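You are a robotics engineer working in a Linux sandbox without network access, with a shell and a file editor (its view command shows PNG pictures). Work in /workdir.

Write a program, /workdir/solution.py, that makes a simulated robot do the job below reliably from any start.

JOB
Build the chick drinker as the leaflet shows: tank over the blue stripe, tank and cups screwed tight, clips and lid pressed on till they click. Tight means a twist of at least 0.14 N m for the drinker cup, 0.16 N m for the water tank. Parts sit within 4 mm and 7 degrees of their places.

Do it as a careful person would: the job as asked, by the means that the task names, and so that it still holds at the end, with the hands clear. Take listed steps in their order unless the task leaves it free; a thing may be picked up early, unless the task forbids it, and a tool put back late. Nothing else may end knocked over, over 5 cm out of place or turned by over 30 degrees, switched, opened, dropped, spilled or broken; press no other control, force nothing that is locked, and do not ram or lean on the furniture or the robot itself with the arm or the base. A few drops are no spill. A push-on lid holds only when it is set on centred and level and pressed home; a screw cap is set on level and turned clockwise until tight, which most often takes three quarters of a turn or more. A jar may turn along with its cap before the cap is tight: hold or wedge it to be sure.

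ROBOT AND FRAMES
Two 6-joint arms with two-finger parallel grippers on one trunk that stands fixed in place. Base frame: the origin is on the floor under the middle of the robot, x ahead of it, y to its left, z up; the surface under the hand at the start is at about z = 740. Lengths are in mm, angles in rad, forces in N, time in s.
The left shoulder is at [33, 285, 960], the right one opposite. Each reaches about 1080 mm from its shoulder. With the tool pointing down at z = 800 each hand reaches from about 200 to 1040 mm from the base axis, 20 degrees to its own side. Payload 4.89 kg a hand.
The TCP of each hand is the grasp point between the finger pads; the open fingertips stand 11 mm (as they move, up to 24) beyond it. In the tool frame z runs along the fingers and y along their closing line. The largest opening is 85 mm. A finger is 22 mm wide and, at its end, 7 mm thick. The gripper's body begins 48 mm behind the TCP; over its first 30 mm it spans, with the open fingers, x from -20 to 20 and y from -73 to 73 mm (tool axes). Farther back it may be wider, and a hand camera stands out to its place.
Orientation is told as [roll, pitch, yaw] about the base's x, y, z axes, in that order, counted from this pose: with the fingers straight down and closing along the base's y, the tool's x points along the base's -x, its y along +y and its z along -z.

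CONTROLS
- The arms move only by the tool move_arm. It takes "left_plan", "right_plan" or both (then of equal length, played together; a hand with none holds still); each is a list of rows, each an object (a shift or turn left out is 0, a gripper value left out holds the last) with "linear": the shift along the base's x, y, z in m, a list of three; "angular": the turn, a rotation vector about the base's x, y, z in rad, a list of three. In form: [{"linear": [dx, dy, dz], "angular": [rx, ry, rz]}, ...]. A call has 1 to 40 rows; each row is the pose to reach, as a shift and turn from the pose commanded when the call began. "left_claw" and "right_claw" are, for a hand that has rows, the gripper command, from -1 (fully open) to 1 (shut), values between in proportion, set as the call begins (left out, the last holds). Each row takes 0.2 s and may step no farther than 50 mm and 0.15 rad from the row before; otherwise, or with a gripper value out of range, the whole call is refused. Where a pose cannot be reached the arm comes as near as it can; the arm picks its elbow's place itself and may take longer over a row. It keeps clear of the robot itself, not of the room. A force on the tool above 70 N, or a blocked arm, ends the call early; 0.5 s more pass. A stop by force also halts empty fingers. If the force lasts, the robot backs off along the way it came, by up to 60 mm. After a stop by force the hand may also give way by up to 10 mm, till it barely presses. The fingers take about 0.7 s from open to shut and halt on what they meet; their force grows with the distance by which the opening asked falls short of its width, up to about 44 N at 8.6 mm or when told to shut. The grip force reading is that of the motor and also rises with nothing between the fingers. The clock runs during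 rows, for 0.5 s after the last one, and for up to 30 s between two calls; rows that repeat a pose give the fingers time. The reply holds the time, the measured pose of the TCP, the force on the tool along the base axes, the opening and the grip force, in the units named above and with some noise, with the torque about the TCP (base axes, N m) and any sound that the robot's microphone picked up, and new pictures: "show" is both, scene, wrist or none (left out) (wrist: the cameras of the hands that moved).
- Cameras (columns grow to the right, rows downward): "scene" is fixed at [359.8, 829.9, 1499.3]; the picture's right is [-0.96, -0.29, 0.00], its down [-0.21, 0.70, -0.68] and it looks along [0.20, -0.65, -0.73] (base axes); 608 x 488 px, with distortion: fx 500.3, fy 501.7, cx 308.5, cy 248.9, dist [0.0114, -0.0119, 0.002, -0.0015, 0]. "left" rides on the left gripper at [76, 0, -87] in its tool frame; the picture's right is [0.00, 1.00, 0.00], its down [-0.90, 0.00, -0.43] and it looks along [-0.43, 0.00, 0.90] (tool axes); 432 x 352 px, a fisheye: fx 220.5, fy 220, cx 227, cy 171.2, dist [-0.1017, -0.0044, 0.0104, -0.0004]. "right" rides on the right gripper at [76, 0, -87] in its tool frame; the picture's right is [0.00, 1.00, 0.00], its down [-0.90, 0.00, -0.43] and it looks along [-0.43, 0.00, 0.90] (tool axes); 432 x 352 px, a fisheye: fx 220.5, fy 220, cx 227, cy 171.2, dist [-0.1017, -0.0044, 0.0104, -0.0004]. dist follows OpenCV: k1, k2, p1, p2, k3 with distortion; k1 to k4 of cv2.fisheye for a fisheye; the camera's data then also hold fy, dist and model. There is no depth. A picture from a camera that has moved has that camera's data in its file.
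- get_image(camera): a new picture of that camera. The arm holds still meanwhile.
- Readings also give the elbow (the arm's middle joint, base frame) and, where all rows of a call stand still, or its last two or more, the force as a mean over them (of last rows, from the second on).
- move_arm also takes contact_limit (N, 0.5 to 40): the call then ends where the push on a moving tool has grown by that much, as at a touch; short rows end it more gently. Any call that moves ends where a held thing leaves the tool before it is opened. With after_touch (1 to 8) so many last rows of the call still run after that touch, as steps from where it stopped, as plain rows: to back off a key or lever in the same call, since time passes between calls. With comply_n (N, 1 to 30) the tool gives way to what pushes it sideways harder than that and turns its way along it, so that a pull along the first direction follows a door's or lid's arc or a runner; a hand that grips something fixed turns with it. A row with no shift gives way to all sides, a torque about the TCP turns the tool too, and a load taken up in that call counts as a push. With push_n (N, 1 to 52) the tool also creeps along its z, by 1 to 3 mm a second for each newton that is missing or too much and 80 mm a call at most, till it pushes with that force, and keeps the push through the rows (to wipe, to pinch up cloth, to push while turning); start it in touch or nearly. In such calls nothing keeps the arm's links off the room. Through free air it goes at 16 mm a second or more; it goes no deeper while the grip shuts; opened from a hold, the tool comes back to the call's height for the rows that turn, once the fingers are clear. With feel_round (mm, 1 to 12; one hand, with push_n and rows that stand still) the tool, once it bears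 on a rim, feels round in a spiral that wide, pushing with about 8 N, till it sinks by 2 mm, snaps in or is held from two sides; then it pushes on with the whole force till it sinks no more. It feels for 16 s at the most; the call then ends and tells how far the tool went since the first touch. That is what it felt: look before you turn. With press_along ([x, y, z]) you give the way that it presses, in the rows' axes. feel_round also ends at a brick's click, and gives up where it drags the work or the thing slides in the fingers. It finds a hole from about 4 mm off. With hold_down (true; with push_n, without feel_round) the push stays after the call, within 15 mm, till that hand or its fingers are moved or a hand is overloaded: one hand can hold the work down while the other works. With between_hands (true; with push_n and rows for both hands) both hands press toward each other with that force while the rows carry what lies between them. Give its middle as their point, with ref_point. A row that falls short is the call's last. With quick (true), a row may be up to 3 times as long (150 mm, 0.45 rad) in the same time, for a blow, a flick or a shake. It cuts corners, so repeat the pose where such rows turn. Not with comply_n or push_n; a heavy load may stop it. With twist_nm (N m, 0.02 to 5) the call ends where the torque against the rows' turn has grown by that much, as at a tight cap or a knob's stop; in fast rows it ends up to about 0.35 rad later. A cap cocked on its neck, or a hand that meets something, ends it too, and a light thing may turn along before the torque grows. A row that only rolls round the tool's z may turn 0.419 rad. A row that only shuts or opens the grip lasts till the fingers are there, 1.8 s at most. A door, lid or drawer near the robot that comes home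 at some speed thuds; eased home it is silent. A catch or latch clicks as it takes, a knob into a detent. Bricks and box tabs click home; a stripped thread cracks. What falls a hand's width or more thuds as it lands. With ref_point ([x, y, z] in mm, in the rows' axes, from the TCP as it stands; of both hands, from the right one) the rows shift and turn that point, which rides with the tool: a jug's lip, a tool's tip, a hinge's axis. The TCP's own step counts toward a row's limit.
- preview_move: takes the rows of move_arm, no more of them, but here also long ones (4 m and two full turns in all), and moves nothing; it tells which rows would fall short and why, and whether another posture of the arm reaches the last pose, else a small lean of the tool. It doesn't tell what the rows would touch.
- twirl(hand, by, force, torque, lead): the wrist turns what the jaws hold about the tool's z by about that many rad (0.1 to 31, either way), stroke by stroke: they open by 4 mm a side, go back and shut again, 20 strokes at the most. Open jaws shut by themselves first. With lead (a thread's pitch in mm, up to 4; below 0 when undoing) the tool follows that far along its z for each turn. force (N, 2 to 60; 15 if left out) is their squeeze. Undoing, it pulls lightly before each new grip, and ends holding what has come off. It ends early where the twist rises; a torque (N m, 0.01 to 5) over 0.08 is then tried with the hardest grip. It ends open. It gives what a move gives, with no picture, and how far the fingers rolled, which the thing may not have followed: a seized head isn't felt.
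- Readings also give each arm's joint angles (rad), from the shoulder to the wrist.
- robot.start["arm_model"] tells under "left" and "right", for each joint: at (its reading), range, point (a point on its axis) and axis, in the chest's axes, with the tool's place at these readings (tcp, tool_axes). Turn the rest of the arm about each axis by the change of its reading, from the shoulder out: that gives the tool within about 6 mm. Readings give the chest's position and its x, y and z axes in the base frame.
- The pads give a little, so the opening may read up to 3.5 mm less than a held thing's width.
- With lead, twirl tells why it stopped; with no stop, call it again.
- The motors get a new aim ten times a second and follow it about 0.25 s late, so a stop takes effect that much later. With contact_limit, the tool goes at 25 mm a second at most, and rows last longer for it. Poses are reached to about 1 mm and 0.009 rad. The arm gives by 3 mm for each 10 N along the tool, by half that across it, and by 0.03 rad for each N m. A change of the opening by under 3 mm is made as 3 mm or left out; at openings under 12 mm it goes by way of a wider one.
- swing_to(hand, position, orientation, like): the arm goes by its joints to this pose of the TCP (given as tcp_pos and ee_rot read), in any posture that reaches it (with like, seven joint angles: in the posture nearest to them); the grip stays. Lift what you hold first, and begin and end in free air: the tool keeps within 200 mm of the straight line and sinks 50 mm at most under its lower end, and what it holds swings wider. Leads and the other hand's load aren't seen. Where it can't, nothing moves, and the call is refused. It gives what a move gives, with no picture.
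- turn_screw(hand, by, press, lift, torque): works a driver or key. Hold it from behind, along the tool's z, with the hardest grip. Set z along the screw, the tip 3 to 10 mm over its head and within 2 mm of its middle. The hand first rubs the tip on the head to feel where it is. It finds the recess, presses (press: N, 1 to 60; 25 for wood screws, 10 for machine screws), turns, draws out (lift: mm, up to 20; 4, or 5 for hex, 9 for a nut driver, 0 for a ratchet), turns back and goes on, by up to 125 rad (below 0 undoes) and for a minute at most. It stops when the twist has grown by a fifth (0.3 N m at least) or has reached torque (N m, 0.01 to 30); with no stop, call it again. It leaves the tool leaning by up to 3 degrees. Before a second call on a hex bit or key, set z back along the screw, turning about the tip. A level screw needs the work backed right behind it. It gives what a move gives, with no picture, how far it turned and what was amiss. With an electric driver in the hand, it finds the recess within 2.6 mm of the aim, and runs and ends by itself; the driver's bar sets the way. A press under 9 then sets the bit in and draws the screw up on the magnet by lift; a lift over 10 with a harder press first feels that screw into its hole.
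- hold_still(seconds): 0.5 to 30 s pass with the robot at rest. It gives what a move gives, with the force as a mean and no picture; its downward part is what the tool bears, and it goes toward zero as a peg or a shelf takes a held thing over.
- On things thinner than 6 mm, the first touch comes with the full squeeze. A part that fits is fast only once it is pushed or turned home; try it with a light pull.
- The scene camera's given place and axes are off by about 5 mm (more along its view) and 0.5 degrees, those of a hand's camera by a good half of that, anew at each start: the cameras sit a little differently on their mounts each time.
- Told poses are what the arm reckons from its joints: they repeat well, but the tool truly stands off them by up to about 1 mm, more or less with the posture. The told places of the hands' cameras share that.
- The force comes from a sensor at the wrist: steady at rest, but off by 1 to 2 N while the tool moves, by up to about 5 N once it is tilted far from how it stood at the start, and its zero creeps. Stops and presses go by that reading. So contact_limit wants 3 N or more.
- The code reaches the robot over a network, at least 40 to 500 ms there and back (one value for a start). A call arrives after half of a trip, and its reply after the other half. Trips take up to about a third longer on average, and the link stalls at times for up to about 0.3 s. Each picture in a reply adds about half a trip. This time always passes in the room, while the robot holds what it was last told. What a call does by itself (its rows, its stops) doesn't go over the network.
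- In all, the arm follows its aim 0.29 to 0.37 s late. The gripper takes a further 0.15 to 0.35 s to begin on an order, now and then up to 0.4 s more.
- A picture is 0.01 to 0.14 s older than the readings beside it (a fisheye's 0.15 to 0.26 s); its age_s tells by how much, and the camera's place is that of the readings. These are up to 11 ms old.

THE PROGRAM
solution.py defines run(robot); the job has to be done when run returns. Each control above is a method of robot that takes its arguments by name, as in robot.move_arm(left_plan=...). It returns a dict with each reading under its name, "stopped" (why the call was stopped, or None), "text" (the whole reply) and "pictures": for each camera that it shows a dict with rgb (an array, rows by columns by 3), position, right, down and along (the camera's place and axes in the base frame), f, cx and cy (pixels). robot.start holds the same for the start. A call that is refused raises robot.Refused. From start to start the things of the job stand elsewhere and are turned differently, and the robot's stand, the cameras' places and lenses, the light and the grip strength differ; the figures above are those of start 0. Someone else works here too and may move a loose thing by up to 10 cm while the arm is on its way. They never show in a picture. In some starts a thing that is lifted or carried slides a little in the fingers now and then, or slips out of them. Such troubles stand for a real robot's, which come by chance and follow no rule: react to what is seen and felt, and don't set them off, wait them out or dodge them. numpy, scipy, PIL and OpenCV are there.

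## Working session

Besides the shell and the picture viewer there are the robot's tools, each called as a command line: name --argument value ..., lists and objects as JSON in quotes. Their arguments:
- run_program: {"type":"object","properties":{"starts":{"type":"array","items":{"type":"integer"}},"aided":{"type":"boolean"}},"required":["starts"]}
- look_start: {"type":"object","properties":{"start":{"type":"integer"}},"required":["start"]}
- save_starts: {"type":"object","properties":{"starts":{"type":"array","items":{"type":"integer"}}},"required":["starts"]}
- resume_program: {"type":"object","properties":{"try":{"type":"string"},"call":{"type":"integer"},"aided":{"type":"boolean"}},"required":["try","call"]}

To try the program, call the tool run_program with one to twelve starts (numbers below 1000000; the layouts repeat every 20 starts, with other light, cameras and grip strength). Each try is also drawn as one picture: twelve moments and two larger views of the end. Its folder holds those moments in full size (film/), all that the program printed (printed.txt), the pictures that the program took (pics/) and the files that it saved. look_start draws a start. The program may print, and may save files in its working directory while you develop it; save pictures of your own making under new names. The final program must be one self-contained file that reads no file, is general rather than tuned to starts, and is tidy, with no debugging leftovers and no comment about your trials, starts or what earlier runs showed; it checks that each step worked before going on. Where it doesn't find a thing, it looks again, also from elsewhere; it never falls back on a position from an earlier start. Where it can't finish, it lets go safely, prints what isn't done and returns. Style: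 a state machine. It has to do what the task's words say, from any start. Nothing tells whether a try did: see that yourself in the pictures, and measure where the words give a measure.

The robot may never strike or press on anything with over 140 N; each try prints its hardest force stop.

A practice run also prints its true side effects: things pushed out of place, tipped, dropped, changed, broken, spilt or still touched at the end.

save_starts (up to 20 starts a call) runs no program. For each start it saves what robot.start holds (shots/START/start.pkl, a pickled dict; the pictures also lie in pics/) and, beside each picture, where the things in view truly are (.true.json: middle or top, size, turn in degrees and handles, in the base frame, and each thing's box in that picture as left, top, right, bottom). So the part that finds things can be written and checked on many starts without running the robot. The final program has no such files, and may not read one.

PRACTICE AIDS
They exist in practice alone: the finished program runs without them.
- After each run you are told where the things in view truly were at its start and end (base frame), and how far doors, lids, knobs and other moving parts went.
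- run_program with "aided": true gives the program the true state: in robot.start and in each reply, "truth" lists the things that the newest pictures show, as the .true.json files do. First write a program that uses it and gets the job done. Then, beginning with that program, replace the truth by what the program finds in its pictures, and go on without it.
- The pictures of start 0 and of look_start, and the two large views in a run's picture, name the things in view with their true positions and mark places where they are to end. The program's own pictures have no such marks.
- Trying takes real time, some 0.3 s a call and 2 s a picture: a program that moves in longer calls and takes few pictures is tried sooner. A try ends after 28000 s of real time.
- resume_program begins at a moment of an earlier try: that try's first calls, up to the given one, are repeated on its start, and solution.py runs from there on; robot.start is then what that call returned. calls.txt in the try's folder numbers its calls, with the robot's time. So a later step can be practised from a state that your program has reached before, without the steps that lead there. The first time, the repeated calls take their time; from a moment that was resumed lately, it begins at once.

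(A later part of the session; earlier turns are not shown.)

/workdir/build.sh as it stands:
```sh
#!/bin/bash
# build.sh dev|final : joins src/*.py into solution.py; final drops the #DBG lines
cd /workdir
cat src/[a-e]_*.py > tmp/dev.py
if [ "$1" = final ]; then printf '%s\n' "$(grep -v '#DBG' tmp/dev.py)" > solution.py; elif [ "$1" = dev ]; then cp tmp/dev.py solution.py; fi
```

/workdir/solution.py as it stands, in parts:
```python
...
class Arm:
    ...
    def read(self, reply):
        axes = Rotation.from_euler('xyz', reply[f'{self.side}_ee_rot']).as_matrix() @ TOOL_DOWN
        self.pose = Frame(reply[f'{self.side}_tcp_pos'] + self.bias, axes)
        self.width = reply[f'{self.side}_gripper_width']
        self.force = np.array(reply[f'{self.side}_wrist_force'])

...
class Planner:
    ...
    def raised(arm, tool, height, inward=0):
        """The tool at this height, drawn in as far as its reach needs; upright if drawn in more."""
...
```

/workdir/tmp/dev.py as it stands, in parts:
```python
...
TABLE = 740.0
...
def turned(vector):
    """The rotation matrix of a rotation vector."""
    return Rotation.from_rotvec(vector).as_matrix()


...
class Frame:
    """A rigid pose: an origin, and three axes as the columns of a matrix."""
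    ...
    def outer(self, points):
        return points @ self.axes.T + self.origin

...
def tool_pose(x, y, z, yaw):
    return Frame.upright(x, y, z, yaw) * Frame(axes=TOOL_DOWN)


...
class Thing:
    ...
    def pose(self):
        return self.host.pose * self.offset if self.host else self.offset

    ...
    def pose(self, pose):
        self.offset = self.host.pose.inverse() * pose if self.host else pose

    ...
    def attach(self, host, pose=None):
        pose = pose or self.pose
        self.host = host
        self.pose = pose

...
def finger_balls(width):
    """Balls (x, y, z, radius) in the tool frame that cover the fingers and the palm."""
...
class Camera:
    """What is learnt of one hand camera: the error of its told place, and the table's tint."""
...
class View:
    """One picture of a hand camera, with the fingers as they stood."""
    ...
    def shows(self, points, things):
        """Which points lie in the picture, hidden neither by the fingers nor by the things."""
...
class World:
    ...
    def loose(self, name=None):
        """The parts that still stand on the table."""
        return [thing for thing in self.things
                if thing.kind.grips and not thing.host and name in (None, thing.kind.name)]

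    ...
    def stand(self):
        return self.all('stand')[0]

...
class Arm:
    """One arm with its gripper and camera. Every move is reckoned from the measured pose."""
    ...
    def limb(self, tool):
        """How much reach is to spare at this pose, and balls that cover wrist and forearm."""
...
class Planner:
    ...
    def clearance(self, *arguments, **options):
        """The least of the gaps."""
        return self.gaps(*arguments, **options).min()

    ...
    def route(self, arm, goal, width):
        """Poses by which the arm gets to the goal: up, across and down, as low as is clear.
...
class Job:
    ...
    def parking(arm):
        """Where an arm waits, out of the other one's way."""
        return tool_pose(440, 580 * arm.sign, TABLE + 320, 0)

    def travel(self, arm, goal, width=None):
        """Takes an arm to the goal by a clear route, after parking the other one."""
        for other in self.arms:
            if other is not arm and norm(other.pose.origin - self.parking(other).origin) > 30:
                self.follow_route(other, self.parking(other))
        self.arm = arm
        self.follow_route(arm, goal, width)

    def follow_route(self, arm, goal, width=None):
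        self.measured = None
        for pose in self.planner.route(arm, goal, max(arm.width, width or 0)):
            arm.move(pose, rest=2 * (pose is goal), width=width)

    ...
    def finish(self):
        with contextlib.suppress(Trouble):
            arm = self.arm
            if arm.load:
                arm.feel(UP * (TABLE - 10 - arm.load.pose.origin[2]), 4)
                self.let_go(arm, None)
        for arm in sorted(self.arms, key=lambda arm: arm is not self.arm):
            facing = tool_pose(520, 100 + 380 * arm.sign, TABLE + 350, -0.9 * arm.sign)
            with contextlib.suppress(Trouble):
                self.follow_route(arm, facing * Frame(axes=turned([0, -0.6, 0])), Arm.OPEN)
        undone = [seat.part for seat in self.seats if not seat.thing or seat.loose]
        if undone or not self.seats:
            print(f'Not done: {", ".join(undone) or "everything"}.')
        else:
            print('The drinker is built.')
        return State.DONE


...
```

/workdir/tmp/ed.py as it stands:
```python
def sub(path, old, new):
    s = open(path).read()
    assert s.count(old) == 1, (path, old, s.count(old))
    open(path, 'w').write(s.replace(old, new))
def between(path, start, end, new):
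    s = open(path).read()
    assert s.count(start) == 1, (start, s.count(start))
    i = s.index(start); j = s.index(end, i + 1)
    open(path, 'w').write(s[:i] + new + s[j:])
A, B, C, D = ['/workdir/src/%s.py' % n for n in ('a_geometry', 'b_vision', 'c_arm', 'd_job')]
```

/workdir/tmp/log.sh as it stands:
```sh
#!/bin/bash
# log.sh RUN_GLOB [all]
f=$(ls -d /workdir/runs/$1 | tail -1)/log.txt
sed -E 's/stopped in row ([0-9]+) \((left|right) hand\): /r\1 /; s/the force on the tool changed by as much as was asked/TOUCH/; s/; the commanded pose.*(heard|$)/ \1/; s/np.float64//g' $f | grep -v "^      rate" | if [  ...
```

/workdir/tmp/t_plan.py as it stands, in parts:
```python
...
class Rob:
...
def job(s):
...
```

```bash
cd /workdir; tmp/log.sh 034_start70 all | cut -c1-230 | awk '/#43[5-9] /{p=1} p{print} /#47[0-5] /{exit}' | head -90
```

```text
    #435 picture [ 0.68 -0.23 -0.45]
  truth plug<610.8 566.2 740.0 y-1.508 t0.000> off [ 0.76 -0.8   0.  ] yaw -86.0 tilt 0
PLAN plug
  pick left plug<610.8 566.2 740.0 y-1.508 t0.000> Grip(width=24, tips=5, along=10, turn=0.0, give=0.0) <611.4 556.2 768.3 y-1.508 t-0.000> score 38.0 spot None
GRASP plug
    #436 939s l <611.0 556.2 810.3 y-1.506 t-0.009> w38.0 F [ 0.1 -0.5  0.5] T [0.06 0.02 0.04]  
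    #437 940s l <612.1 556.8 810.3 y-1.506 t-0.005> w38.0 F [-0.4 -0.3  1.2] T [ 0.04 -0.05  0.04]  
    #438 943s l <611.2 556.4 768.6 y-1.506 t-0.005> w38.0 F [ 0.4 -0.7  0.7] T [0.12 0.05 0.03] {'contact_limit': 8} 
    #439 944s l <611.3 556.4 768.7 y-1.506 t-0.005> w23.9 F [-0.1 -0.7  1.3] T [ 0.1  -0.01  0.04]  
    #440 946s l <611.3 555.7 836.0 y-1.506 t-0.004> w23.9 F [0.4 0.1 0.4] T [-0.02  0.04  0.02]  
ALIGN plug
    #441 948s l <610.9 555.3 885.8 y-1.506 t-0.004> w23.9 F [ 0.2 -0.5  0.6] T [0.05 0.   0.02]  
    #442 951s l <677.3 481.5 884.9 y0.092 t-0.004> w23.9 F [-0.1 -0.3  0.3] T [ 0.06 -0.02  0.04]  
    #443 954s l <737.4 413.7 885.3 y1.564 t-0.004> w23.9 F [ 0.2 -0.3  1. ] T [0.   0.04 0.05]  
    #444 picture [ 0.86 -0.02 -0.55]
  held 0.74 slide 1.6 (0.72)
  stand 0.82 <735.7 179.9 740.0 y-1.571 t0.000> [-0.52 -0.04  0.  ]
  truth stand<735.7 179.9 740.0 y-1.571 t0.000> off [ 0.75 -0.1   0.  ] yaw -90.0 tilt 0
  truth plug<737.4 404.0 856.5 y1.564 t0.004> off [ 0.44 -0.   -0.48] yaw 90.0 tilt 0
INSERT plug
    #445 956s l <735.4 373.2 885.7 y1.573 t-0.006> w0.0 F [ 0.  -0.1  0.8] T [0.   0.   0.04]  r3 the held thing left the tool 
TROUBLE the plug has left the fingers
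RELEASE plug
    #446 957s l <735.5 373.1 885.7 y1.573 t-0.006> w38.0 F [-0.1 -0.2  0.8] T [0.02 0.   0.01]  
    #447 959s l <735.1 372.9 953.5 y1.573 t-0.006> w38.0 F [-0.2 -0.2  0.8] T [ 0.02 -0.04  0.04]  
    #448 picture [ 0.98  0.1  -0.59]
  truth plug<735.6 342.4 795.0 y1.571 t0.000> off [  0.64 -97.59  55.  ] yaw -90.0 tilt 180
  confirm 0.36 colour 0.06 [-0.73  0.62  0.  ]
    #449 961s l <739.3 287.8 953.1 y1.644 t-0.004> w84.9 F [ 0.5 -0.5  0.8] T [0.06 0.08 0.05]  
    #450 962s l <739.6 287.7 897.3 y1.644 t-0.006> w84.9 F [-0.3 -0.4  0.9] T [ 0.05 -0.05  0.05]  
    #451 picture [ 1.02  0.12 -0.49]
    #452 967s l <686.5 365.7 896.6 y-0.435 t-0.004> w84.9 F [ 0.3 -1.   0.7] T [0.16 0.03 0.03]  
    #453 picture [ 0.83 -0.29 -0.55]
    #454 971s l <780.3 374.7 897.5 y-2.513 t-0.005> w84.9 F [ 0.  -0.7  0.6] T [ 0.08 -0.01  0.04]  
    #455 picture [ 0.75 -0.55 -0.45]
  confirm 0.62 colour 0.10 [-0.91  0.88  0.  ]
  confirm 0.49 colour 0.08 [ 0.15 -0.04  0.  ]
  confirm 0.52 colour 0.19 [0.16 2.25 0.  ]
PLAN plug
SEARCH plug
    #456 973s l <779.4 374.1 1029.9 y-2.511 t-0.005> w84.9 F [ 0.1 -0.7  0.1] T [0.1  0.02 0.01]  
    #457 974s l <780.5 374.6 1029.7 y-2.520 t-0.006> w84.9 F [ 0.2 -0.7  0.4] T [0.09 0.02 0.03]  
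    #458 picture [ 0.65 -0.24 -0.29]
    #459 977s l <730.5 397.5 1030.3 y-1.475 t-0.005> w84.9 F [-0.1  0.   0.9] T [ 0.   -0.02  0.04]  
    #460 picture [ 0.96 -0.37 -0.48]
    #461 980s l <685.8 365.5 1029.6 y-0.443 t-0.003> w84.9 F [-0.2 -0.4  0.7] T [ 0.07 -0.01  0.04]  
    #462 picture [ 1.1  -0.2  -0.35]
      places 0.87 [735. 437. 753.] -0.03 [345. 580. 756.] -0.18 [365. 540. 752.] -0.23 [411. 735. 756.]
  truths [('plug', [735.0, 440.0, 752.0], -90.0, 180)] suspects [('plug', array([735.27, 436.72, 753.25])), ('plug', array([345.02, 580.45, 755.5 ])), ('plug', array([364.79, 539.67, 751.66]))]
INSPECT plug
    #463 985s l <775.2 475.1 1030.7 y-2.370 t-0.006> w84.9 F [ 0.2 -0.6  1. ] T [0.07 0.02 0.03]  
    #464 988s l <774.8 474.5 813.0 y-2.377 t-0.003> w84.9 F [-0.3 -0.2  0.4] T [ 0.03 -0.05  0.04]  
    #465 picture [ 0.85 -0.26 -0.65]
    #466 992s l <682.9 452.6 814.3 y-0.293 t-0.006> w84.9 F [ 0.3 -0.8  0.5] T [0.11 0.06 0.04]  
    #467 picture [ 0.97 -0.01 -0.37]
    #468 993s l <682.2 452.6 854.1 y-0.293 t-0.006> w84.9 F [-0.3 -0.7  0.6] T [ 0.06 -0.04  0.03]  
    #469 998s l <747.2 383.4 854.1 y1.782 t-0.000> w84.9 F [-0.4 -0.6  0.3] T [ 0.08 -0.07  0.02]  
    #470 picture [ 0.99 -0.05 -0.7 ]
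```

```bash
cd /workdir; cat src/b_vision.py
```

```text
# -------------------------------------------------------------------------------------- seeing

FIELD = 1.0  # the greatest angle from its axis at which a hand camera sees


def ramp(value, none, full):
    return np.clip((value - none) / (full - none), 0, 1).astype(np.float32)


def paint(image, pixels, value):
    """Fills the convex hull of the pixels."""
    cv2.fillConvexPoly(image, cv2.convexHull((16 * pixels).astype(np.int32)), value, shift=4)


class Camera:
    """What is learnt of one hand camera: the error of its told place, and the table's tint."""

    def __init__(self):
        self.error = Frame()
        self.tints = []


class View:
    """One picture of a hand camera, with the fingers as they stood."""

    def __init__(self, camera, picture, tool, width):
        self.camera, self.lens = camera, picture
        axes = np.array([picture[axis] for axis in ('right', 'down', 'along')]).T
        self.told = Frame(picture['position'], Rotation.from_matrix(axes).as_matrix())
        self.image = cv2.GaussianBlur(picture['rgb'].astype(np.float32), (0, 0), 0.6)
        red, green, blue = cv2.split(np.log(cv2.GaussianBlur(self.image, (0, 0), 0.5) + 4))
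        self.tint = cv2.merge([red - green, blue - green, green])
        balls = finger_balls(round(width))
        self.fingers = tool.outer(balls[:, :3]), balls[:, 3]
        self.colours = {}
        self.tool, self.width = tool, width  #DBG
        if tool.origin[2] > TABLE + 200:
            self.note_table_tint()

    @property
    def pose(self):
        return self.told * self.camera.error

    def bent(self, angle):
        """Where the fisheye shows a ray at this angle from its axis, in focal lengths."""
        return angle * np.polyval([*self.lens['dist'][::-1], 1], angle * angle)

    def project(self, points):
        """The pixels at which points appear, and whether they lie within the fisheye's field."""
        x, y, z = np.moveaxis(self.pose.inner(points), -1, 0)
        aside = np.hypot(x, y) + 1e-9
        angle = np.arctan2(aside, z)
        scale = self.bent(angle) / aside
        column = x * scale * self.lens['f'] + self.lens['cx']
        row = y * scale * self.lens['fy'] + self.lens['cy']
        rows, columns = self.image.shape[:2]
        within = (angle < FIELD) & (abs(column - columns / 2) < columns / 2 - 5)
        return np.stack([column, row], -1), within & (abs(row - rows / 2) < rows / 2 - 5)

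    @staticmethod
    def sample(image, pixels):
        """The image's values at a two-dimensional array of pixels."""
        return cv2.remap(image, pixels.astype(np.float32), None, cv2.INTER_LINEAR)

    def unmasked(self):
        """An image that is 1 where the room shows and 0 where the gripper does."""
        image = np.ones(self.image.shape[:2], np.float32)
        around = np.array(np.meshgrid(*[(-1, -0.5, 0, 0.5, 1)] * 3)).reshape(3, -1).T + 1e-6
        around /= norm(around, axis=1, keepdims=True)
        for middle, radius in zip(*self.fingers):
            paint(image, self.project(middle + (radius + 3) * around)[0], 0)
        return image * (self.rays()[..., 2] > np.cos(FIELD))

    def shows(self, points, things):
        """Which points lie in the picture, hidden neither by the fingers nor by the things."""
        eye = self.pose.origin
        shown = self.project(points)[1]
        middles, radii = self.fingers
        length = norm(points - eye, axis=1, keepdims=True)
        ahead = (points - eye) / length @ (middles - eye).T
        slack = (radii + 1) ** 2 - (((middles - eye) ** 2).sum(1) - ahead ** 2)
        shown &= ~((slack > 0) & (ahead - np.sqrt(abs(slack)) < length)).any(1)
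        for thing in things:
            if shown.any():
                shown[shown] = thing.depth(eye, points[shown]) > 1
        return shown

    def rays(self, crop=np.s_[:, :]):
        """The way that each pixel of a crop looks, in the camera's axes."""
        row, column = (index[crop] for index in np.indices(self.image.shape[:2]))
        x = (column - self.lens['cx']) / self.lens['f']
        y = (row - self.lens['cy']) / self.lens['fy']
        aside, angles = np.hypot(x, y) + 1e-9, np.linspace(0, 1.5, 150)
        angle = np.interp(aside, self.bent(angles), angles)
        return np.dstack([x / aside * np.sin(angle), y / aside * np.sin(angle), np.cos(angle)])

    def silhouette(self, thing, things):
        """Masks of the thing's visible pixels and of a rim round them, and the share that shows."""
        inside, rim = np.zeros((2, *self.image.shape[:2]), bool)
        pixels, within = self.project(thing.pose.outer(thing.kind.hull))
        if within.mean() < 0.3:
            return inside, rim, 0.0
        (left, top), (right, bottom) = np.maximum(pixels.min(0) - 14, 0), pixels.max(0) + 14
        crop = np.s_[int(top):int(bottom), int(left):int(right)]
        rays = self.rays(crop)
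        points, eye = self.pose.outer(1500 * rays.reshape(-1, 3)), self.pose.origin
        depth = thing.depth(eye, points).reshape(rays.shape[:2])
        shape = np.isfinite(depth)
        clear = self.unmasked[crop] > 0
        away = cv2.distanceTransform((~shape).astype(np.uint8), cv2.DIST_L2, 3)
        inside[crop], rim[crop] = shape & clear, (away > 1.2) & (away < 5) & clear
        for other in things:
            if other is not thing and other.kind.name != 'leaflet':
                other_depth = other.depth(eye, points).reshape(shape.shape)
                rim[crop] &= np.isinf(other_depth)
                inside[crop] &= depth < other_depth
        return inside, rim, inside.sum() / max(1, shape.sum())

    def note_table_tint(self):
        x, y = np.meshgrid(np.arange(450, 900, 10), np.arange(-350, 550, 10))
        pixels, within = self.project(np.dstack([x, y, np.full(x.shape, TABLE)]))
        within &= self.sample(self.unmasked, pixels) > 0.5
        if within.sum() > 500:
            self.camera.tints.append(np.median(self.sample(self.tint, pixels)[within], 0))

    def colour(self, name):
        """An image of how much each pixel has the named colour, judged against the table's."""
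        if name not in self.colours:
            red, blue, light = cv2.split(self.tint - np.median(self.camera.tints, 0))
            warmth = 1 + 1.26 * red - 1.7 * blue  # 0 for grey, 1 for the table's brown
            hue = 0.8 * red + 0.6 * blue  # above 0 towards red, below 0 towards green
            tan = ramp(abs(hue), 0.35, 0.2)
            plain = tan * ramp(abs(warmth + 0.1), 0.75, 0.45)
            black = tan * ramp(light, -0.05, -0.35) * ramp(warmth, 1.3, 0.8)
            gloom = ramp(light, -0.9, -1.5)  # darker than shadows on the table
            dull = np.maximum(gloom, tan * ramp(warmth, 0.75, 0.45) * ramp(light, 0.8, 0.5))
            table = tan * ramp(warmth, 0.35, 0.6) * ramp(light, 0.6, 0.35) * (1 - black)
            self.colours[name] = dict(
                table=table,
                black=black,
                red=ramp(hue, 0.2, 0.4),
                yellow=ramp(hue, -0.2, -0.4) * ramp(warmth, 1.2, 1.6) * ramp(light, 0, 0.3),
                green=ramp(hue, -0.25, -0.55) * ramp(warmth, 1.8, 1.3),
                blue=ramp(warmth, -0.6, -1.1),
                grey=plain * ramp(light, -0.9, -0.3) * ramp(light, 0.8, 0.5),
                dull=dull,
                dark=np.maximum(dull, black),
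                pale=plain * ramp(light, -0.8, -0.3),
                light=plain * ramp(light, 0.1, 0.4),
                paper=(1 - table) * ramp(light, 0.2, 0.7))[name].astype(np.float32)
        return self.colours[name]

    def evidence(self, colour, world, level):
        """An image of how far each pixel speaks for (1) or against (-1) a stray thing's colour.

        What lies beyond the table tells nothing, nor do known faces that have this colour. Other
        faces tell little if they reach over the level of the thing, since they may hide it.
        """
        faces, floors = np.zeros(self.image.shape[:2], np.uint8), [-1.0]
        eye, ways = self.pose.origin, self.rays() @ self.pose.axes.T
        points = eye + ways * (eye[2] - TABLE) / np.maximum(-ways[..., 2:], 1e-3)
        faces[world.table.flat_distance(points) > 0] = 255
        solids = [(thing.pose.outer(solid.hull)[:, 2].max(), thing, solid)
                  for thing in world.things for solid in thing.kind.solids]
        for top, thing, solid in sorted(solids, key=first):
            for points in (solid.hull, solid.hull[solid.hull[:, 2] == solid.high[2]]):
                pixels, within = self.project(thing.pose.outer(points))
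                if within.any():
                    paint(faces, pixels, 255 if thing.kind.name == 'leaflet' else len(floors))
                    floors.append(-0.2 if top > level else -1.0)
        image = self.colour(colour)
        alike = np.bincount(faces.flat, image.flat, 256) > 0.3 * np.bincount(faces.flat, None, 256)
        alike[0], alike[255] = False, True
        mute = cv2.dilate(alike[faces].astype(np.uint8), np.ones((5, 5))) > 0
        image = np.maximum(2 * image - 1, np.resize(floors, 256)[faces])
        return (image * self.unmasked * ~mute).astype(np.float32)


class TopView:
    """Pictures laid over each other as seen from above, within a window (x0, x1, y0, y1)."""
    CELL = 2.5

    def __init__(self, views, window):
        self.views = views
        self.x, self.y = np.meshgrid(np.arange(*window[:2], self.CELL),
                                     np.arange(*window[2:], self.CELL), indexing='ij')
        self.layers = {}

    def cells(self, z):
        return np.dstack([self.x, self.y, np.full(self.x.shape, TABLE + z)])

    def blend(self, images, z, prior):
        """One image a view, as a mean for each cell at height z; nearer views count more."""
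        points = self.cells(z).astype(np.float32)
        total, weights = 0.01 * prior, 0.01
        for view, image in zip(self.views, images):
            pixels, within = view.project(points)
            nearness = (400 / norm(points - view.pose.origin, axis=-1)) ** 4
            weight = within * view.sample(view.unmasked, pixels) * nearness
            total, weights = total + weight * view.sample(image, pixels), weights + weight
        return (total / weights).astype(np.float32)

    def layer(self, colour, z):
        """How much each cell at height z over the table has the colour."""
        if (colour, z) not in self.layers:
            images = [view.colour(colour) for view in self.views]
            self.layers[colour, z] = self.blend(images, z, 0.3)
        return self.layers[colour, z]

    def likeness(self, kind, yaw):
        """How well the kind's marks agree with the pictures at each cell, from 0 to 1."""
        score = 1.0
        for mark in kind.marks:
            size = max(norm(np.maximum(-solid.low, solid.high)[:2]) for solid in mark.solids)
            count = int((size + 16) / self.CELL)
            steps = np.arange(-count, count + 1) * self.CELL
            x, y = np.meshgrid(steps, steps, indexing='ij')
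            points = Frame.upright(0, 0, 0, yaw).inner(np.dstack([x, y, 0 * x]))
            distance = np.min([solid.flat_distance(points) for solid in mark.solids], 0)
            near, far = mark.band or (-np.inf, -1)
            kernel = np.clip(np.minimum(distance - near, far - distance) / self.CELL + 0.5, 0, 1)
            share = cv2.filter2D(self.layer(mark.colour, mark.z), -1, kernel / kernel.sum(),
                                 borderType=cv2.BORDER_REPLICATE)
            score = score * (1 - mark.weight + mark.weight * share)
        return score

    def find(self, kind):
        """The poses in which such a thing may stand, the likeliest first."""
        yaws = [0.0]
        if kind.name == 'leaflet':
            yaws = np.arange(-0.5, 0.5, 0.02)
        elif kind.period:
            yaws = np.arange(0, kind.period, max(0.06, 4 / kind.radius))
        best, best_yaw = np.zeros((2, *self.x.shape))
        for yaw in yaws:
            score = self.likeness(kind, yaw)
            best_yaw[score > best] = yaw
            best = np.maximum(best, score)
        while best.max() > 0.12:
            cell = np.unravel_index(best.argmax(), best.shape)
            yield Frame.upright(self.x[cell], self.y[cell], TABLE, best_yaw[cell])
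            best[np.hypot(self.x - self.x[cell], self.y - self.y[cell]) < kind.radius + 10] = 0


# How far a fit may shift (mm) and turn (rad) a thing, along and about its own axes.
SLIDING = np.array([8, 8, 0, 0, 0, 0.2])
SEATED = np.array([3, 3, 0, 0, 0, 0.01])
TUMBLED = np.array([2, 2, 2, 0.1, 0.1, 0.1])
HELD = np.array([0.25, 0.25, 1, 0, 0, 0])
MOUNTED_CAMERA = np.array([4, 4, 4, 0.01, 0.01, 0.01])


class Outline:
    """The edge points of a thing, and of all it bears, that a view should show."""

    def __init__(self, view, root, things):
        self.view, self.root = view, root
        points, tangents = [], []
        for thing in things:
            if thing.rests_on(root):
                pose = thing.pose
                foot_shows = thing.held or pose.tilt > 0.4
                for solid in thing.kind.solids:
                    places, ways = solid.edges(pose.inner(view.pose.origin))
                    clear = (places[:, 2] > solid.low[2]) | solid.foot | foot_shows
                    points.append(pose.outer(places[clear]))
                    tangents.append(ways[clear] @ pose.axes.T)
        points, tangents = np.vstack(points), np.vstack(tangents)
        pixels = view.project(points)[0]
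        along = view.project(points + tangents)[0] - pixels
        length = norm(along, axis=1)
        shown = view.shows(points, things) & (length > 0.25)
        self.points, self.pixels = points[shown], pixels[shown]
        self.along = along[shown] / length[shown, None]
        self.across = self.along[:, ::-1] * (-1, 1)
        flow = [view.project(self.points + 0.1 * axis)[0] - self.pixels for axis in np.eye(3)]
        self.flow = 10 * np.stack([(way * self.across).sum(1) for way in flow], 1)

    def __len__(self):
        return len(self.points)

    def lever(self, frame):
        """How many pixels across its edge each point moves for each twist of the frame."""
        moment = np.cross(self.points - frame.origin, self.flow)
        return np.hstack([self.flow @ frame.axes, moment @ frame.axes])

    def contrast(self, reach):
        """Offsets across the edges, in half pixels up to reach, and the contrast at each."""
        offsets = np.arange(-reach - 1, reach + 1.1, 0.5)
        line = self.pixels[:, None] + offsets[:, None] * self.across[:, None]
        profile = sum(self.view.sample(self.view.image, line + aside * self.along[:, None])
                      for aside in (-1, 0, 1)) / 3
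        return offsets[1:-1], norm(profile[:, 2:] - profile[:, :-2], axis=-1)

    def misses(self, reach):
        """How many pixels off each point the clearest edge lies; NaN where there is none."""
        offsets, contrast = self.contrast(reach)
< truncated lines 301-369 >
...gree with them."""
    freedom = freedom * (1, 1, 1, 1, 1, bool(thing.kind.period))
    scan(views, thing, things, freedom)
    adjust(views, [thing], things, freedom)
    return agreement(views, thing, things)


def presence(views, thing, things):
    """How clearly the thing's colour fills its silhouette and no more: at best 1."""
    scores, weights = [], []
    for view in views:
        inside, rim, share = view.silhouette(thing, things)
        if share > 0.3 and rim.any():
            colour = view.colour(thing.kind.colour)
            scores.append(colour[inside].mean() - colour[rim].mean())
            weights.append(share / norm(thing.middle - view.pose.origin) ** 4)
    return np.average(scores, weights=weights) if scores else 0.0


def filling(view, thing, things, colour):
    """The share of the thing's visible silhouette that has this colour."""
    inside = view.silhouette(thing, things)[0]
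    return view.colour(colour)[inside].mean() if inside.sum() > 20 else 0.0


def badges_match(views, thing, things, hidden=1.0):
    """Whether a badge of the thing has its colour in some view; hidden if none should show."""
    seen = []
    for colour, point in thing.kind.badges:
        point = thing.pose.outer(np.array([point], float))
        seen += [view.sample(view.colour(colour), view.project(point)[0][None]).item()
                 for view in views if view.shows(point, things).all()]
    return max(seen) > 0.3 if seen else hidden


def window_round(place, size):
    return place[0] - size, place[0] + size, place[1] - size, place[1] + size


class Stray:
    """A part that may lie anywhere and any way up, sought where its colour shows unexplained."""
    TOPPLES = [(0, tilt, 0) for tilt in range(0, 181, 30)]  # in degrees; all that round parts need
    ROLLS = [(0, -90, 0), (90, 0, 0), (-90, 0, 0)]

    def __init__(self, kind, views, world):
        self.kind, self.views, self.world = kind, views, world
        self.images = self.evidence(TABLE)
        self.random = np.random.default_rng(0)
        self.aloft = False  # whether it may lie on something other than the table

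    def evidence(self, level):
        return [view.evidence(self.kind.shaded, self.world, level) for view in self.views]

    def over_stand(self, points):
        stand = self.world.stand
        return stand.kind.bounds.flat_distance(stand.pose.inner(points)) < 30

    def places(self, window, lead):
        """The places where its middle may be, the likeliest and nearest to the lead first."""
        top, levels = TopView(self.views, window), np.arange(8, 260, 10)
        scores = np.array([cv2.GaussianBlur(top.blend(self.images, z, -1), (0, 0), 1.6)
                           for z in levels])
        cells = np.array([top.cells(z) for z in levels])
        scores *= (levels < self.kind.bounds.high[2])[:, None, None] | self.over_stand(cells[0])
        for thing in self.world.things:
            if scores.max() > 0:
                scores[scores > 0] *= thing.distance(cells[scores > 0]) > 0
        blobs, found = ndimage.label(scores > 0.2)[0], []
        for label, box in enumerate(ndimage.find_objects(blobs), 1):
            blob = scores[box] * (blobs[box] == label)
            core = cells[box][blob > 0.8 * blob.max()]
            bulk = min(1, np.count_nonzero(blob) / 40)
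            found.append((bulk * blob.max() - norm(core.mean(0) - lead) / 900, core.mean(0)))
        log('      places', ' '.join('%.2f %s' % (v, p.round()) for v, p in sorted(found, key=first, reverse=True)[:4]))  #DBG
        return [place for _, place in sorted(found, key=first, reverse=True)]

    def overlaps(self, poses):
        """For each pose, the evidence within the part's silhouettes and their area."""
        points = np.array([pose.outer(self.kind.hull) for pose in poses])
        ends = np.cumsum([len(solid.hull) for solid in self.kind.solids])[:-1]
        results = np.zeros((len(poses), 2))
        for view, image in zip(self.views, self.images):
            pixels = view.project(points)[0]
            corner = np.clip(pixels.min((0, 1)), 0, np.subtract(image.shape[::-1], 2)).astype(int)
            right, bottom = np.maximum(pixels.max((0, 1)).astype(int), corner) + 2
            crop = image[corner[1]:bottom, corner[0]:right]
            for result, hull in zip(results, pixels - corner):
                mask = np.zeros(crop.shape, np.uint8)
                for solid in np.split(hull, ends):
                    paint(mask, solid, 1)
                covered = crop[mask > 0]
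                result += covered.sum(), np.count_nonzero(covered)
        return results

    def posed(self, middle, axes):
        """The pose with this middle and these axes, resting on the table unless it is aloft."""
        pose = Frame(middle, axes) * Frame(-self.kind.middle)
        lift = TABLE - pose.outer(self.kind.hull)[:, 2].min()
        return pose if self.aloft and lift < 0 else pose.shifted(UP * lift)

    def climb(self, pose):
        """The best pose nearby, by random steps that get shorter."""
        reach = self.kind.bounds.high - self.kind.middle
        levers = norm(reach * (1 - np.eye(3)), axis=1)
        sizes = np.array([3 + reach / 6, np.minimum(0.3, 12 / levers)])
        for scale in np.geomspace(1, 0.1, 18):
            steps = self.random.normal(0, scale * sizes, (24, 2, 3))
            steps *= self.random.random(steps.shape) < 0.5
            poses = [self.posed(pose.outer(self.kind.middle + shift), pose.axes @ turned(turn))
                     for shift, turn in (0 * sizes, *steps)]
            overlap, pose = self.best(poses)
        return overlap, pose

    def best(self, poses):
        return max(zip(self.overlaps(poses)[:, 0], poses), key=first)

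    def fit(self, place):
        """A score as that of World.rate, and the part as it lies near this place."""
        found, self.images, self.aloft = [], self.evidence(place[2] - 8), self.over_stand(place)
        postures = turned(np.radians(self.TOPPLES + self.ROLLS * bool(self.kind.period)))
        for _ in range(3):
            starts = [self.best([self.posed(place, turned(UP * yaw) @ posture) for yaw in yaws])
                      for posture in postures
                      for yaws in np.arange(0, FULL, FULL / 48).reshape(4, -1)]
            found += [self.climb(pose) for _, pose in sorted(starts, key=first)[-20:]]
            place = max(found, key=first)[1].outer(self.kind.middle)
        parts = [Thing(self.kind, pose) for _, pose in sorted(found, key=first)[-30:]]
        for part in parts:
            things = [part, *self.world.things]
            adjust(self.views, [part], things, TUMBLED, reaches=(4, 3, 2, 1.5, 1.5))
        for yaws in np.arange(0, FULL, FULL / 96).reshape(2, -1):
            _, standing = self.best([Frame.upright(*place[:2], TABLE, yaw) for yaw in yaws])
            parts.append(Thing(self.kind, standing))
            measure(self.views, parts[-1], [parts[-1], *self.world.things], SLIDING)
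        merits = np.array([self.merit(part) for part in parts])
        evidence, area = self.overlaps([part.pose for part in parts]).T
        best = np.argmax(merits + 1.5 * evidence / area.mean().clip(1))
        return merits[best] + evidence[best] / max(area[best], 300), parts[best]

    def merit(self, part):
        """How well the part's edges agree; less if it hovers or is sunk, more if it is upright."""
        things, points = [part, *self.world.things], part.pose.outer(self.kind.hull)
        height = points[:, 2].min() - TABLE
        gap = min([height] + [thing.distance(points).min() for thing in self.world.things])
        badges = badges_match(self.views, part, things, 0.75)
        return (agreement(self.views, part, things) * (badges if self.kind.badges else 1)
                - max(0, -height - 2.5, gap - 6) / 20 + 0.1 * (part.pose.tilt < 0.1))


class World:
    """The things as far as they are known."""
    AREA = (180, 1320, -640, 940)  # where the table may be
    CONVINCING = 1.05  # the least sum of agreeing edges and colour, each a share up to 1

    def __init__(self):
        self.things = []
        self.table = None  # its top, without a narrow border
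        self.bare = None  # the places of a grid over it, and whether they showed bare table
        self.leads = []  # places near which a missing thing may be

    def all(self, name):
        return [thing for thing in self.things if thing.kind.name == name]

    def loose(self, name=None):
        """The parts that still stand on the table."""
        return [thing for thing in self.things
                if thing.kind.grips and not thing.host and name in (None, thing.kind.name)]

    def missing(self):
        return [kind for kind in KINDS.values() if len(self.all(kind.name)) < kind.count]

    @property
    def stand(self):
        return self.all('stand')[0]

    @property
    def window(self):
        return tuple(np.c_[self.table.low, self.table.high][:2].flat)

    def find_table(self, views):
        top = TopView(views, self.AREA)
        bare = ndimage.binary_opening(top.layer('table', 0) > 0.6, np.ones((15, 15)))
        if not bare.any():
            raise Trouble('the table was not seen')
        patches = ndimage.label(bare)[0]
        table = patches == np.bincount(patches[bare]).argmax()
        x, y = (np.percentile(grid[table], (1.5, 98.5)) for grid in (top.x, top.y))
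        self.table, self.bare = Box(x, y, (TABLE - 1, TABLE)), (top.x, top.y, top.layer('table', 0))

    def is_bare(self, place, radius):
        """Whether bare table was seen in a circle, well away from its edge."""
        x, y, bare = self.bare
        return (self.table.flat_distance(place) < -80
                and bare[np.hypot(x - place[0], y - place[1]) < radius].mean() > 0.85)

    def is_vacant(self, place, but=None):
        others = [thing for thing in self.things if not thing.rests_on(but)]
        return all(thing.distance(place[None] + 12 * UP)[0] > 6 for thing in others)

    def rate(self, views, thing, pose):
        """Fits the thing to the views from about this pose; gives a score and the fitted pose."""
        views = sorted(views, key=lambda view: norm(view.pose.origin - pose.origin))
        views = [view for view in views if view.project(pose.origin)[1]][:4]
        things = [thing, *(other for other in self.things if other is not thing)]
        before, results = thing.pose, [(0.0, pose)]
        for turn in (0, HALF) if thing.kind.period == FULL else (0,):
            thing.pose = pose * Frame.upright(0, 0, 0, turn)
            if views:
                score = measure(views, thing, things, SLIDING) + presence(views, thing, things)
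                results.append((score * badges_match(views, thing, things), thing.pose))
                log('      rate', thing, '%.2f %.2f' % (score, results[-1][0]))  #DBG
        thing.pose = before
        return max(results, key=first)

    def discover(self, views):
        """Adds those of the missing things that the views show standing on the table."""
        top = TopView(views, self.window)
        for kind in self.missing():
            wanted = kind.count - len(self.all(kind.name))
            poses = (pose for pose in top.find(kind) if self.is_vacant(pose.origin))
            if kind.name == 'leaflet':
                self.things += [Thing(kind, pose) for pose in itertools.islice(poses, 1)]
                continue
            rated = [self.rate(views, Thing(kind, pose), pose)
                     for pose in itertools.islice(poses, wanted + 3)]
            for score, pose in sorted(rated, key=first, reverse=True)[:wanted]:
                if score > self.CONVINCING and self.is_vacant(pose.origin):
                    self.things.append(Thing(kind, pose))

    def identify(self, views, kind, lead):
        """Adds and gives a missing part that the views show near the lead, however it lies."""
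        stray = Stray(kind, views, self)
        for place in stray.places(window_round(lead, 45 + kind.radius), lead)[:2]:
            score, part = stray.fit(place)
            part.straighten()
            log('  identified %.2f' % score, part, part.middle)  #DBG
            if score > 0.65 * self.CONVINCING:
                self.things.append(part)
                return part
        return None

    def locate(self, views, thing):
        """Measures a loose thing anew, also if it was moved; tells whether it was seen."""
        if not thing.stands:
            return any(filling(view, thing, self.things, thing.kind.shaded) > 0.3 for view in views)
        rated = [self.rate(views, thing, thing.pose)]
        if rated[0][0] < self.CONVINCING + 0.3:
            top = TopView(views, window_round(thing.pose.origin, 150 + thing.kind.radius))
            poses = (pose for pose in top.find(thing.kind) if self.is_vacant(pose.origin, thing))
            rated += [self.rate(views, thing, pose) for pose in itertools.islice(poses, 3)]
        score, pose = max(rated, key=first)
        if score > self.CONVINCING:
            thing.pose = pose
        return score > self.CONVINCING

    def review(self, view):
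        """Follows or forgets the loose parts in whose place the view shows bare table."""
        for thing in self.loose():
            if norm(thing.middle - view.pose.origin) < 450:
                inside, _, share = view.silhouette(thing, self.things)
                if share > 0.7 and view.colour('table')[inside].mean() > 0.65:
                    log('   gone', thing)  #DBG
                    if not self.locate([view], thing):
                        self.forget(thing)

    def follow_slide(self, view, thing, most):
        """Lowers a held thing to where the view shows it; tells whether it has slid at all."""
        start, found = thing.pose, []
        for slide in np.arange(0, max(most, 1), 2):
            thing.pose = start.shifted(-UP * slide)
            adjust([view], [thing], self.things, HELD, reaches=(2, 1.5))
            score = (agreement([view], thing, self.things) + 0.07 * (slide == 0)
                     + 0.3 * presence([view], thing, self.things))
            found.append((score, start.origin[2] - thing.pose.origin[2]))
        slide = max(found)[1]
        log('  held %.2f slide %.1f (%.2f)' % (*max(found), found[0][0]))  #DBG
        thing.pose = start.shifted(-UP * slide * (slide > 2))
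        return slide > 2

    def confirm(self, view, thing):
        """Whether the view shows a built-in part in its place."""
        place = thing.pose
        score = measure([view], thing, self.things, SEATED)
        score += filling(view, thing, self.things, thing.kind.colour)
        log('  confirm %.2f' % score, 'colour %.2f' % filling(view, thing, self.things, thing.kind.colour), place.inner(thing.pose.origin))  #DBG
        thing.pose = place
        return score > self.CONVINCING

    def forget(self, thing):
        self.things.remove(thing)
        self.leads.append(thing.middle)
```

```bash
cd /workdir/tmp; python3 - <<'E'
from ed import *
sub(D,"""        for arm in sorted(self.arms, key=lambda arm: arm is not self.arm):
            facing = tool_pose(520, 100 + 380 * arm.sign, TABLE + 350, -0.9 * arm.sign)
            with contextlib.suppress(Trouble):
                self.follow_route(arm, facing * Frame(axes=turned([0, -0.6, 0])), Arm.OPEN)
""","""        for arm in sorted(self.arms, key=lambda arm: arm is not self.arm):
            with contextlib.suppress(Trouble):
                self.follow_route(arm, self.resting(arm), Arm.OPEN)
""")
sub(D,"""    def travel(self, arm, goal, width=None):
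""","""    def resting(self, arm):
        \"\"\"Where an arm ends: the left one parked, the right one facing the work from afar.\"\"\"
        if arm.side == 'left' or not self.seats:
            return self.parking(arm)
        x, y, _ = self.world.stand.pose.origin
        return tool_pose(x - 110, y - 30, TABLE + 350, 0) * Frame(axes=turned([0, -0.45, 0]))

    def travel(self, arm, goal, width=None):
""")
E
cd ..; ./build.sh; cd tmp; cat > t_end.py <<'E'
from t_plan import *
for s in range(20):
    j=job(s); W=j.world
    for seat in j.seats:
        th=W.loose(seat.part)[0]; th.attach(seat.bearer,seat.pose); seat.thing=th
    a=j.arms[0]; g=j.resting(a)
    v=View.__new__(View)
    cam=g*Frame(Arm.CAMERA,np.array([[0,1,0],[-.9,0,-.436],[-.436,0,.9]]).T)
    v.camera=Camera(); v.told=cam; v.lens=Rob.start['pictures']['right']; v.image=np.zeros((352,432,3)); b=finger_balls(85); v.fingers=g.outer(b[:,:3]),b[:,3]
    o=[]
    for seat in j.seats:
        t=seat.thing; p=t.pose.outer(t.kind.hull); o.append('%s %.2f'%(t.kind.name[:3],v.shows(p,[x for x in W.things if x is not t]).mean()))
    print(s,W.stand.pose.origin[:2],'%.0f %.0f'%(j.planner.clearance(a,[g],85),a.limb(g)[0]),len(j.planner.route(a,g,85)),*o if s<2 else '')
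E
python3 t_end.py
```

```text
0 [735. 180.] 137 82 2 pip 0.33 cli 0.75 cli 0.88 plu 0.66 plu 0.60 cup 0.71 cup 0.71 cup 0.71 flo 0.29 flo 0.29 flo 0.29 tan 0.85 str 0.34 lid 0.75
1 [735. 180.] 137 82 2 pip 0.33 cli 0.75 cli 0.88 plu 0.66 plu 0.60 cup 0.71 cup 0.71 cup 0.71 flo 0.29 flo 0.29 flo 0.29 tan 0.85 str 0.34 lid 0.75
2 [685. 130.] 137 82 2
3 [735. 230.] 137 75 2
4 [835. 230.] 137 16 2
5 [685. 230.] 137 80 2
6 [685. 280.] 137 62 2
7 [835.  80.] 137 85 2
8 [735.  80.] 137 84 2
9 [835.  80.] 137 85 2
10 [735. 180.] 137 82 2
11 [735. 180.] 137 82 2
12 [835. 230.] 137 16 2
13 [785. 230.] 137 46 2
14 [835. 230.] 137 16 2
15 [785.  80.] 137 85 2
16 [685. 130.] 137 82 2
17 [785. 280.] 137 10 2Traceback (most recent call last):
  File "/workdir/tmp/t_end.py", line 13, in <module>
    print(s,W.stand.pose.origin[:2],'%.0f %.0f'%(j.planner.clearance(a,[g],85),a.limb(g)[0]),len(j.planner.route(a,g,85)),*o if s<2 else '')
                                                                                                 ~~~~~~~~~~~~~~~^^^^^^^^
  File "/workdir/tmp/dev.py", line 1689, in route
    raise Trouble(f'the {arm.side} arm has no clear way')
dev.Trouble: the right arm has no clear way
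```

```bash
cd /workdir/tmp; python3 - <<'E'
from ed import *
sub(D,"""        return tool_pose(x - 110, y - 30, TABLE + 350, 0) * Frame(axes=turned([0, -0.45, 0]))
""","""        facing = tool_pose(x - 110, y - 30, TABLE, 0) * Frame(axes=turned([0, -0.45, 0]))
        return self.planner.raised(arm, facing, TABLE + 350)
""")
E
cd ..; ./build.sh; cd tmp; python3 t_end.py | tail -4; cd ..; ./build.sh dev; python3 -c "import ast;ast.parse(open('solution.py').read())"; tail -5 solution.py | cut -c1-100
```

```text
16 [685. 130.] 137 82 2
17 [785. 280.] 137 10 2
18 [885. 230.] 156 6 2
19 [735. 230.] 137 75 2
def pack(job, views, tag, kind=None, place=None):  #DBG
    names = [kind.name] if kind else [k.name for k in job.world.missing()]  #DBG
    truth = [g for g in Arm.truth if g['name'].split()[-1] in names and all(norm(t.middle - g['centr
    log('  truths', [(g['name'].split()[-1], g['centre'], g['yaw'], g['tilt']) for g in truth], 'sus
    pickle.dump(dict(views=[dict(pic=v.lens, tool=(v.tool.origin, v.tool.axes), width=v.width, error
```

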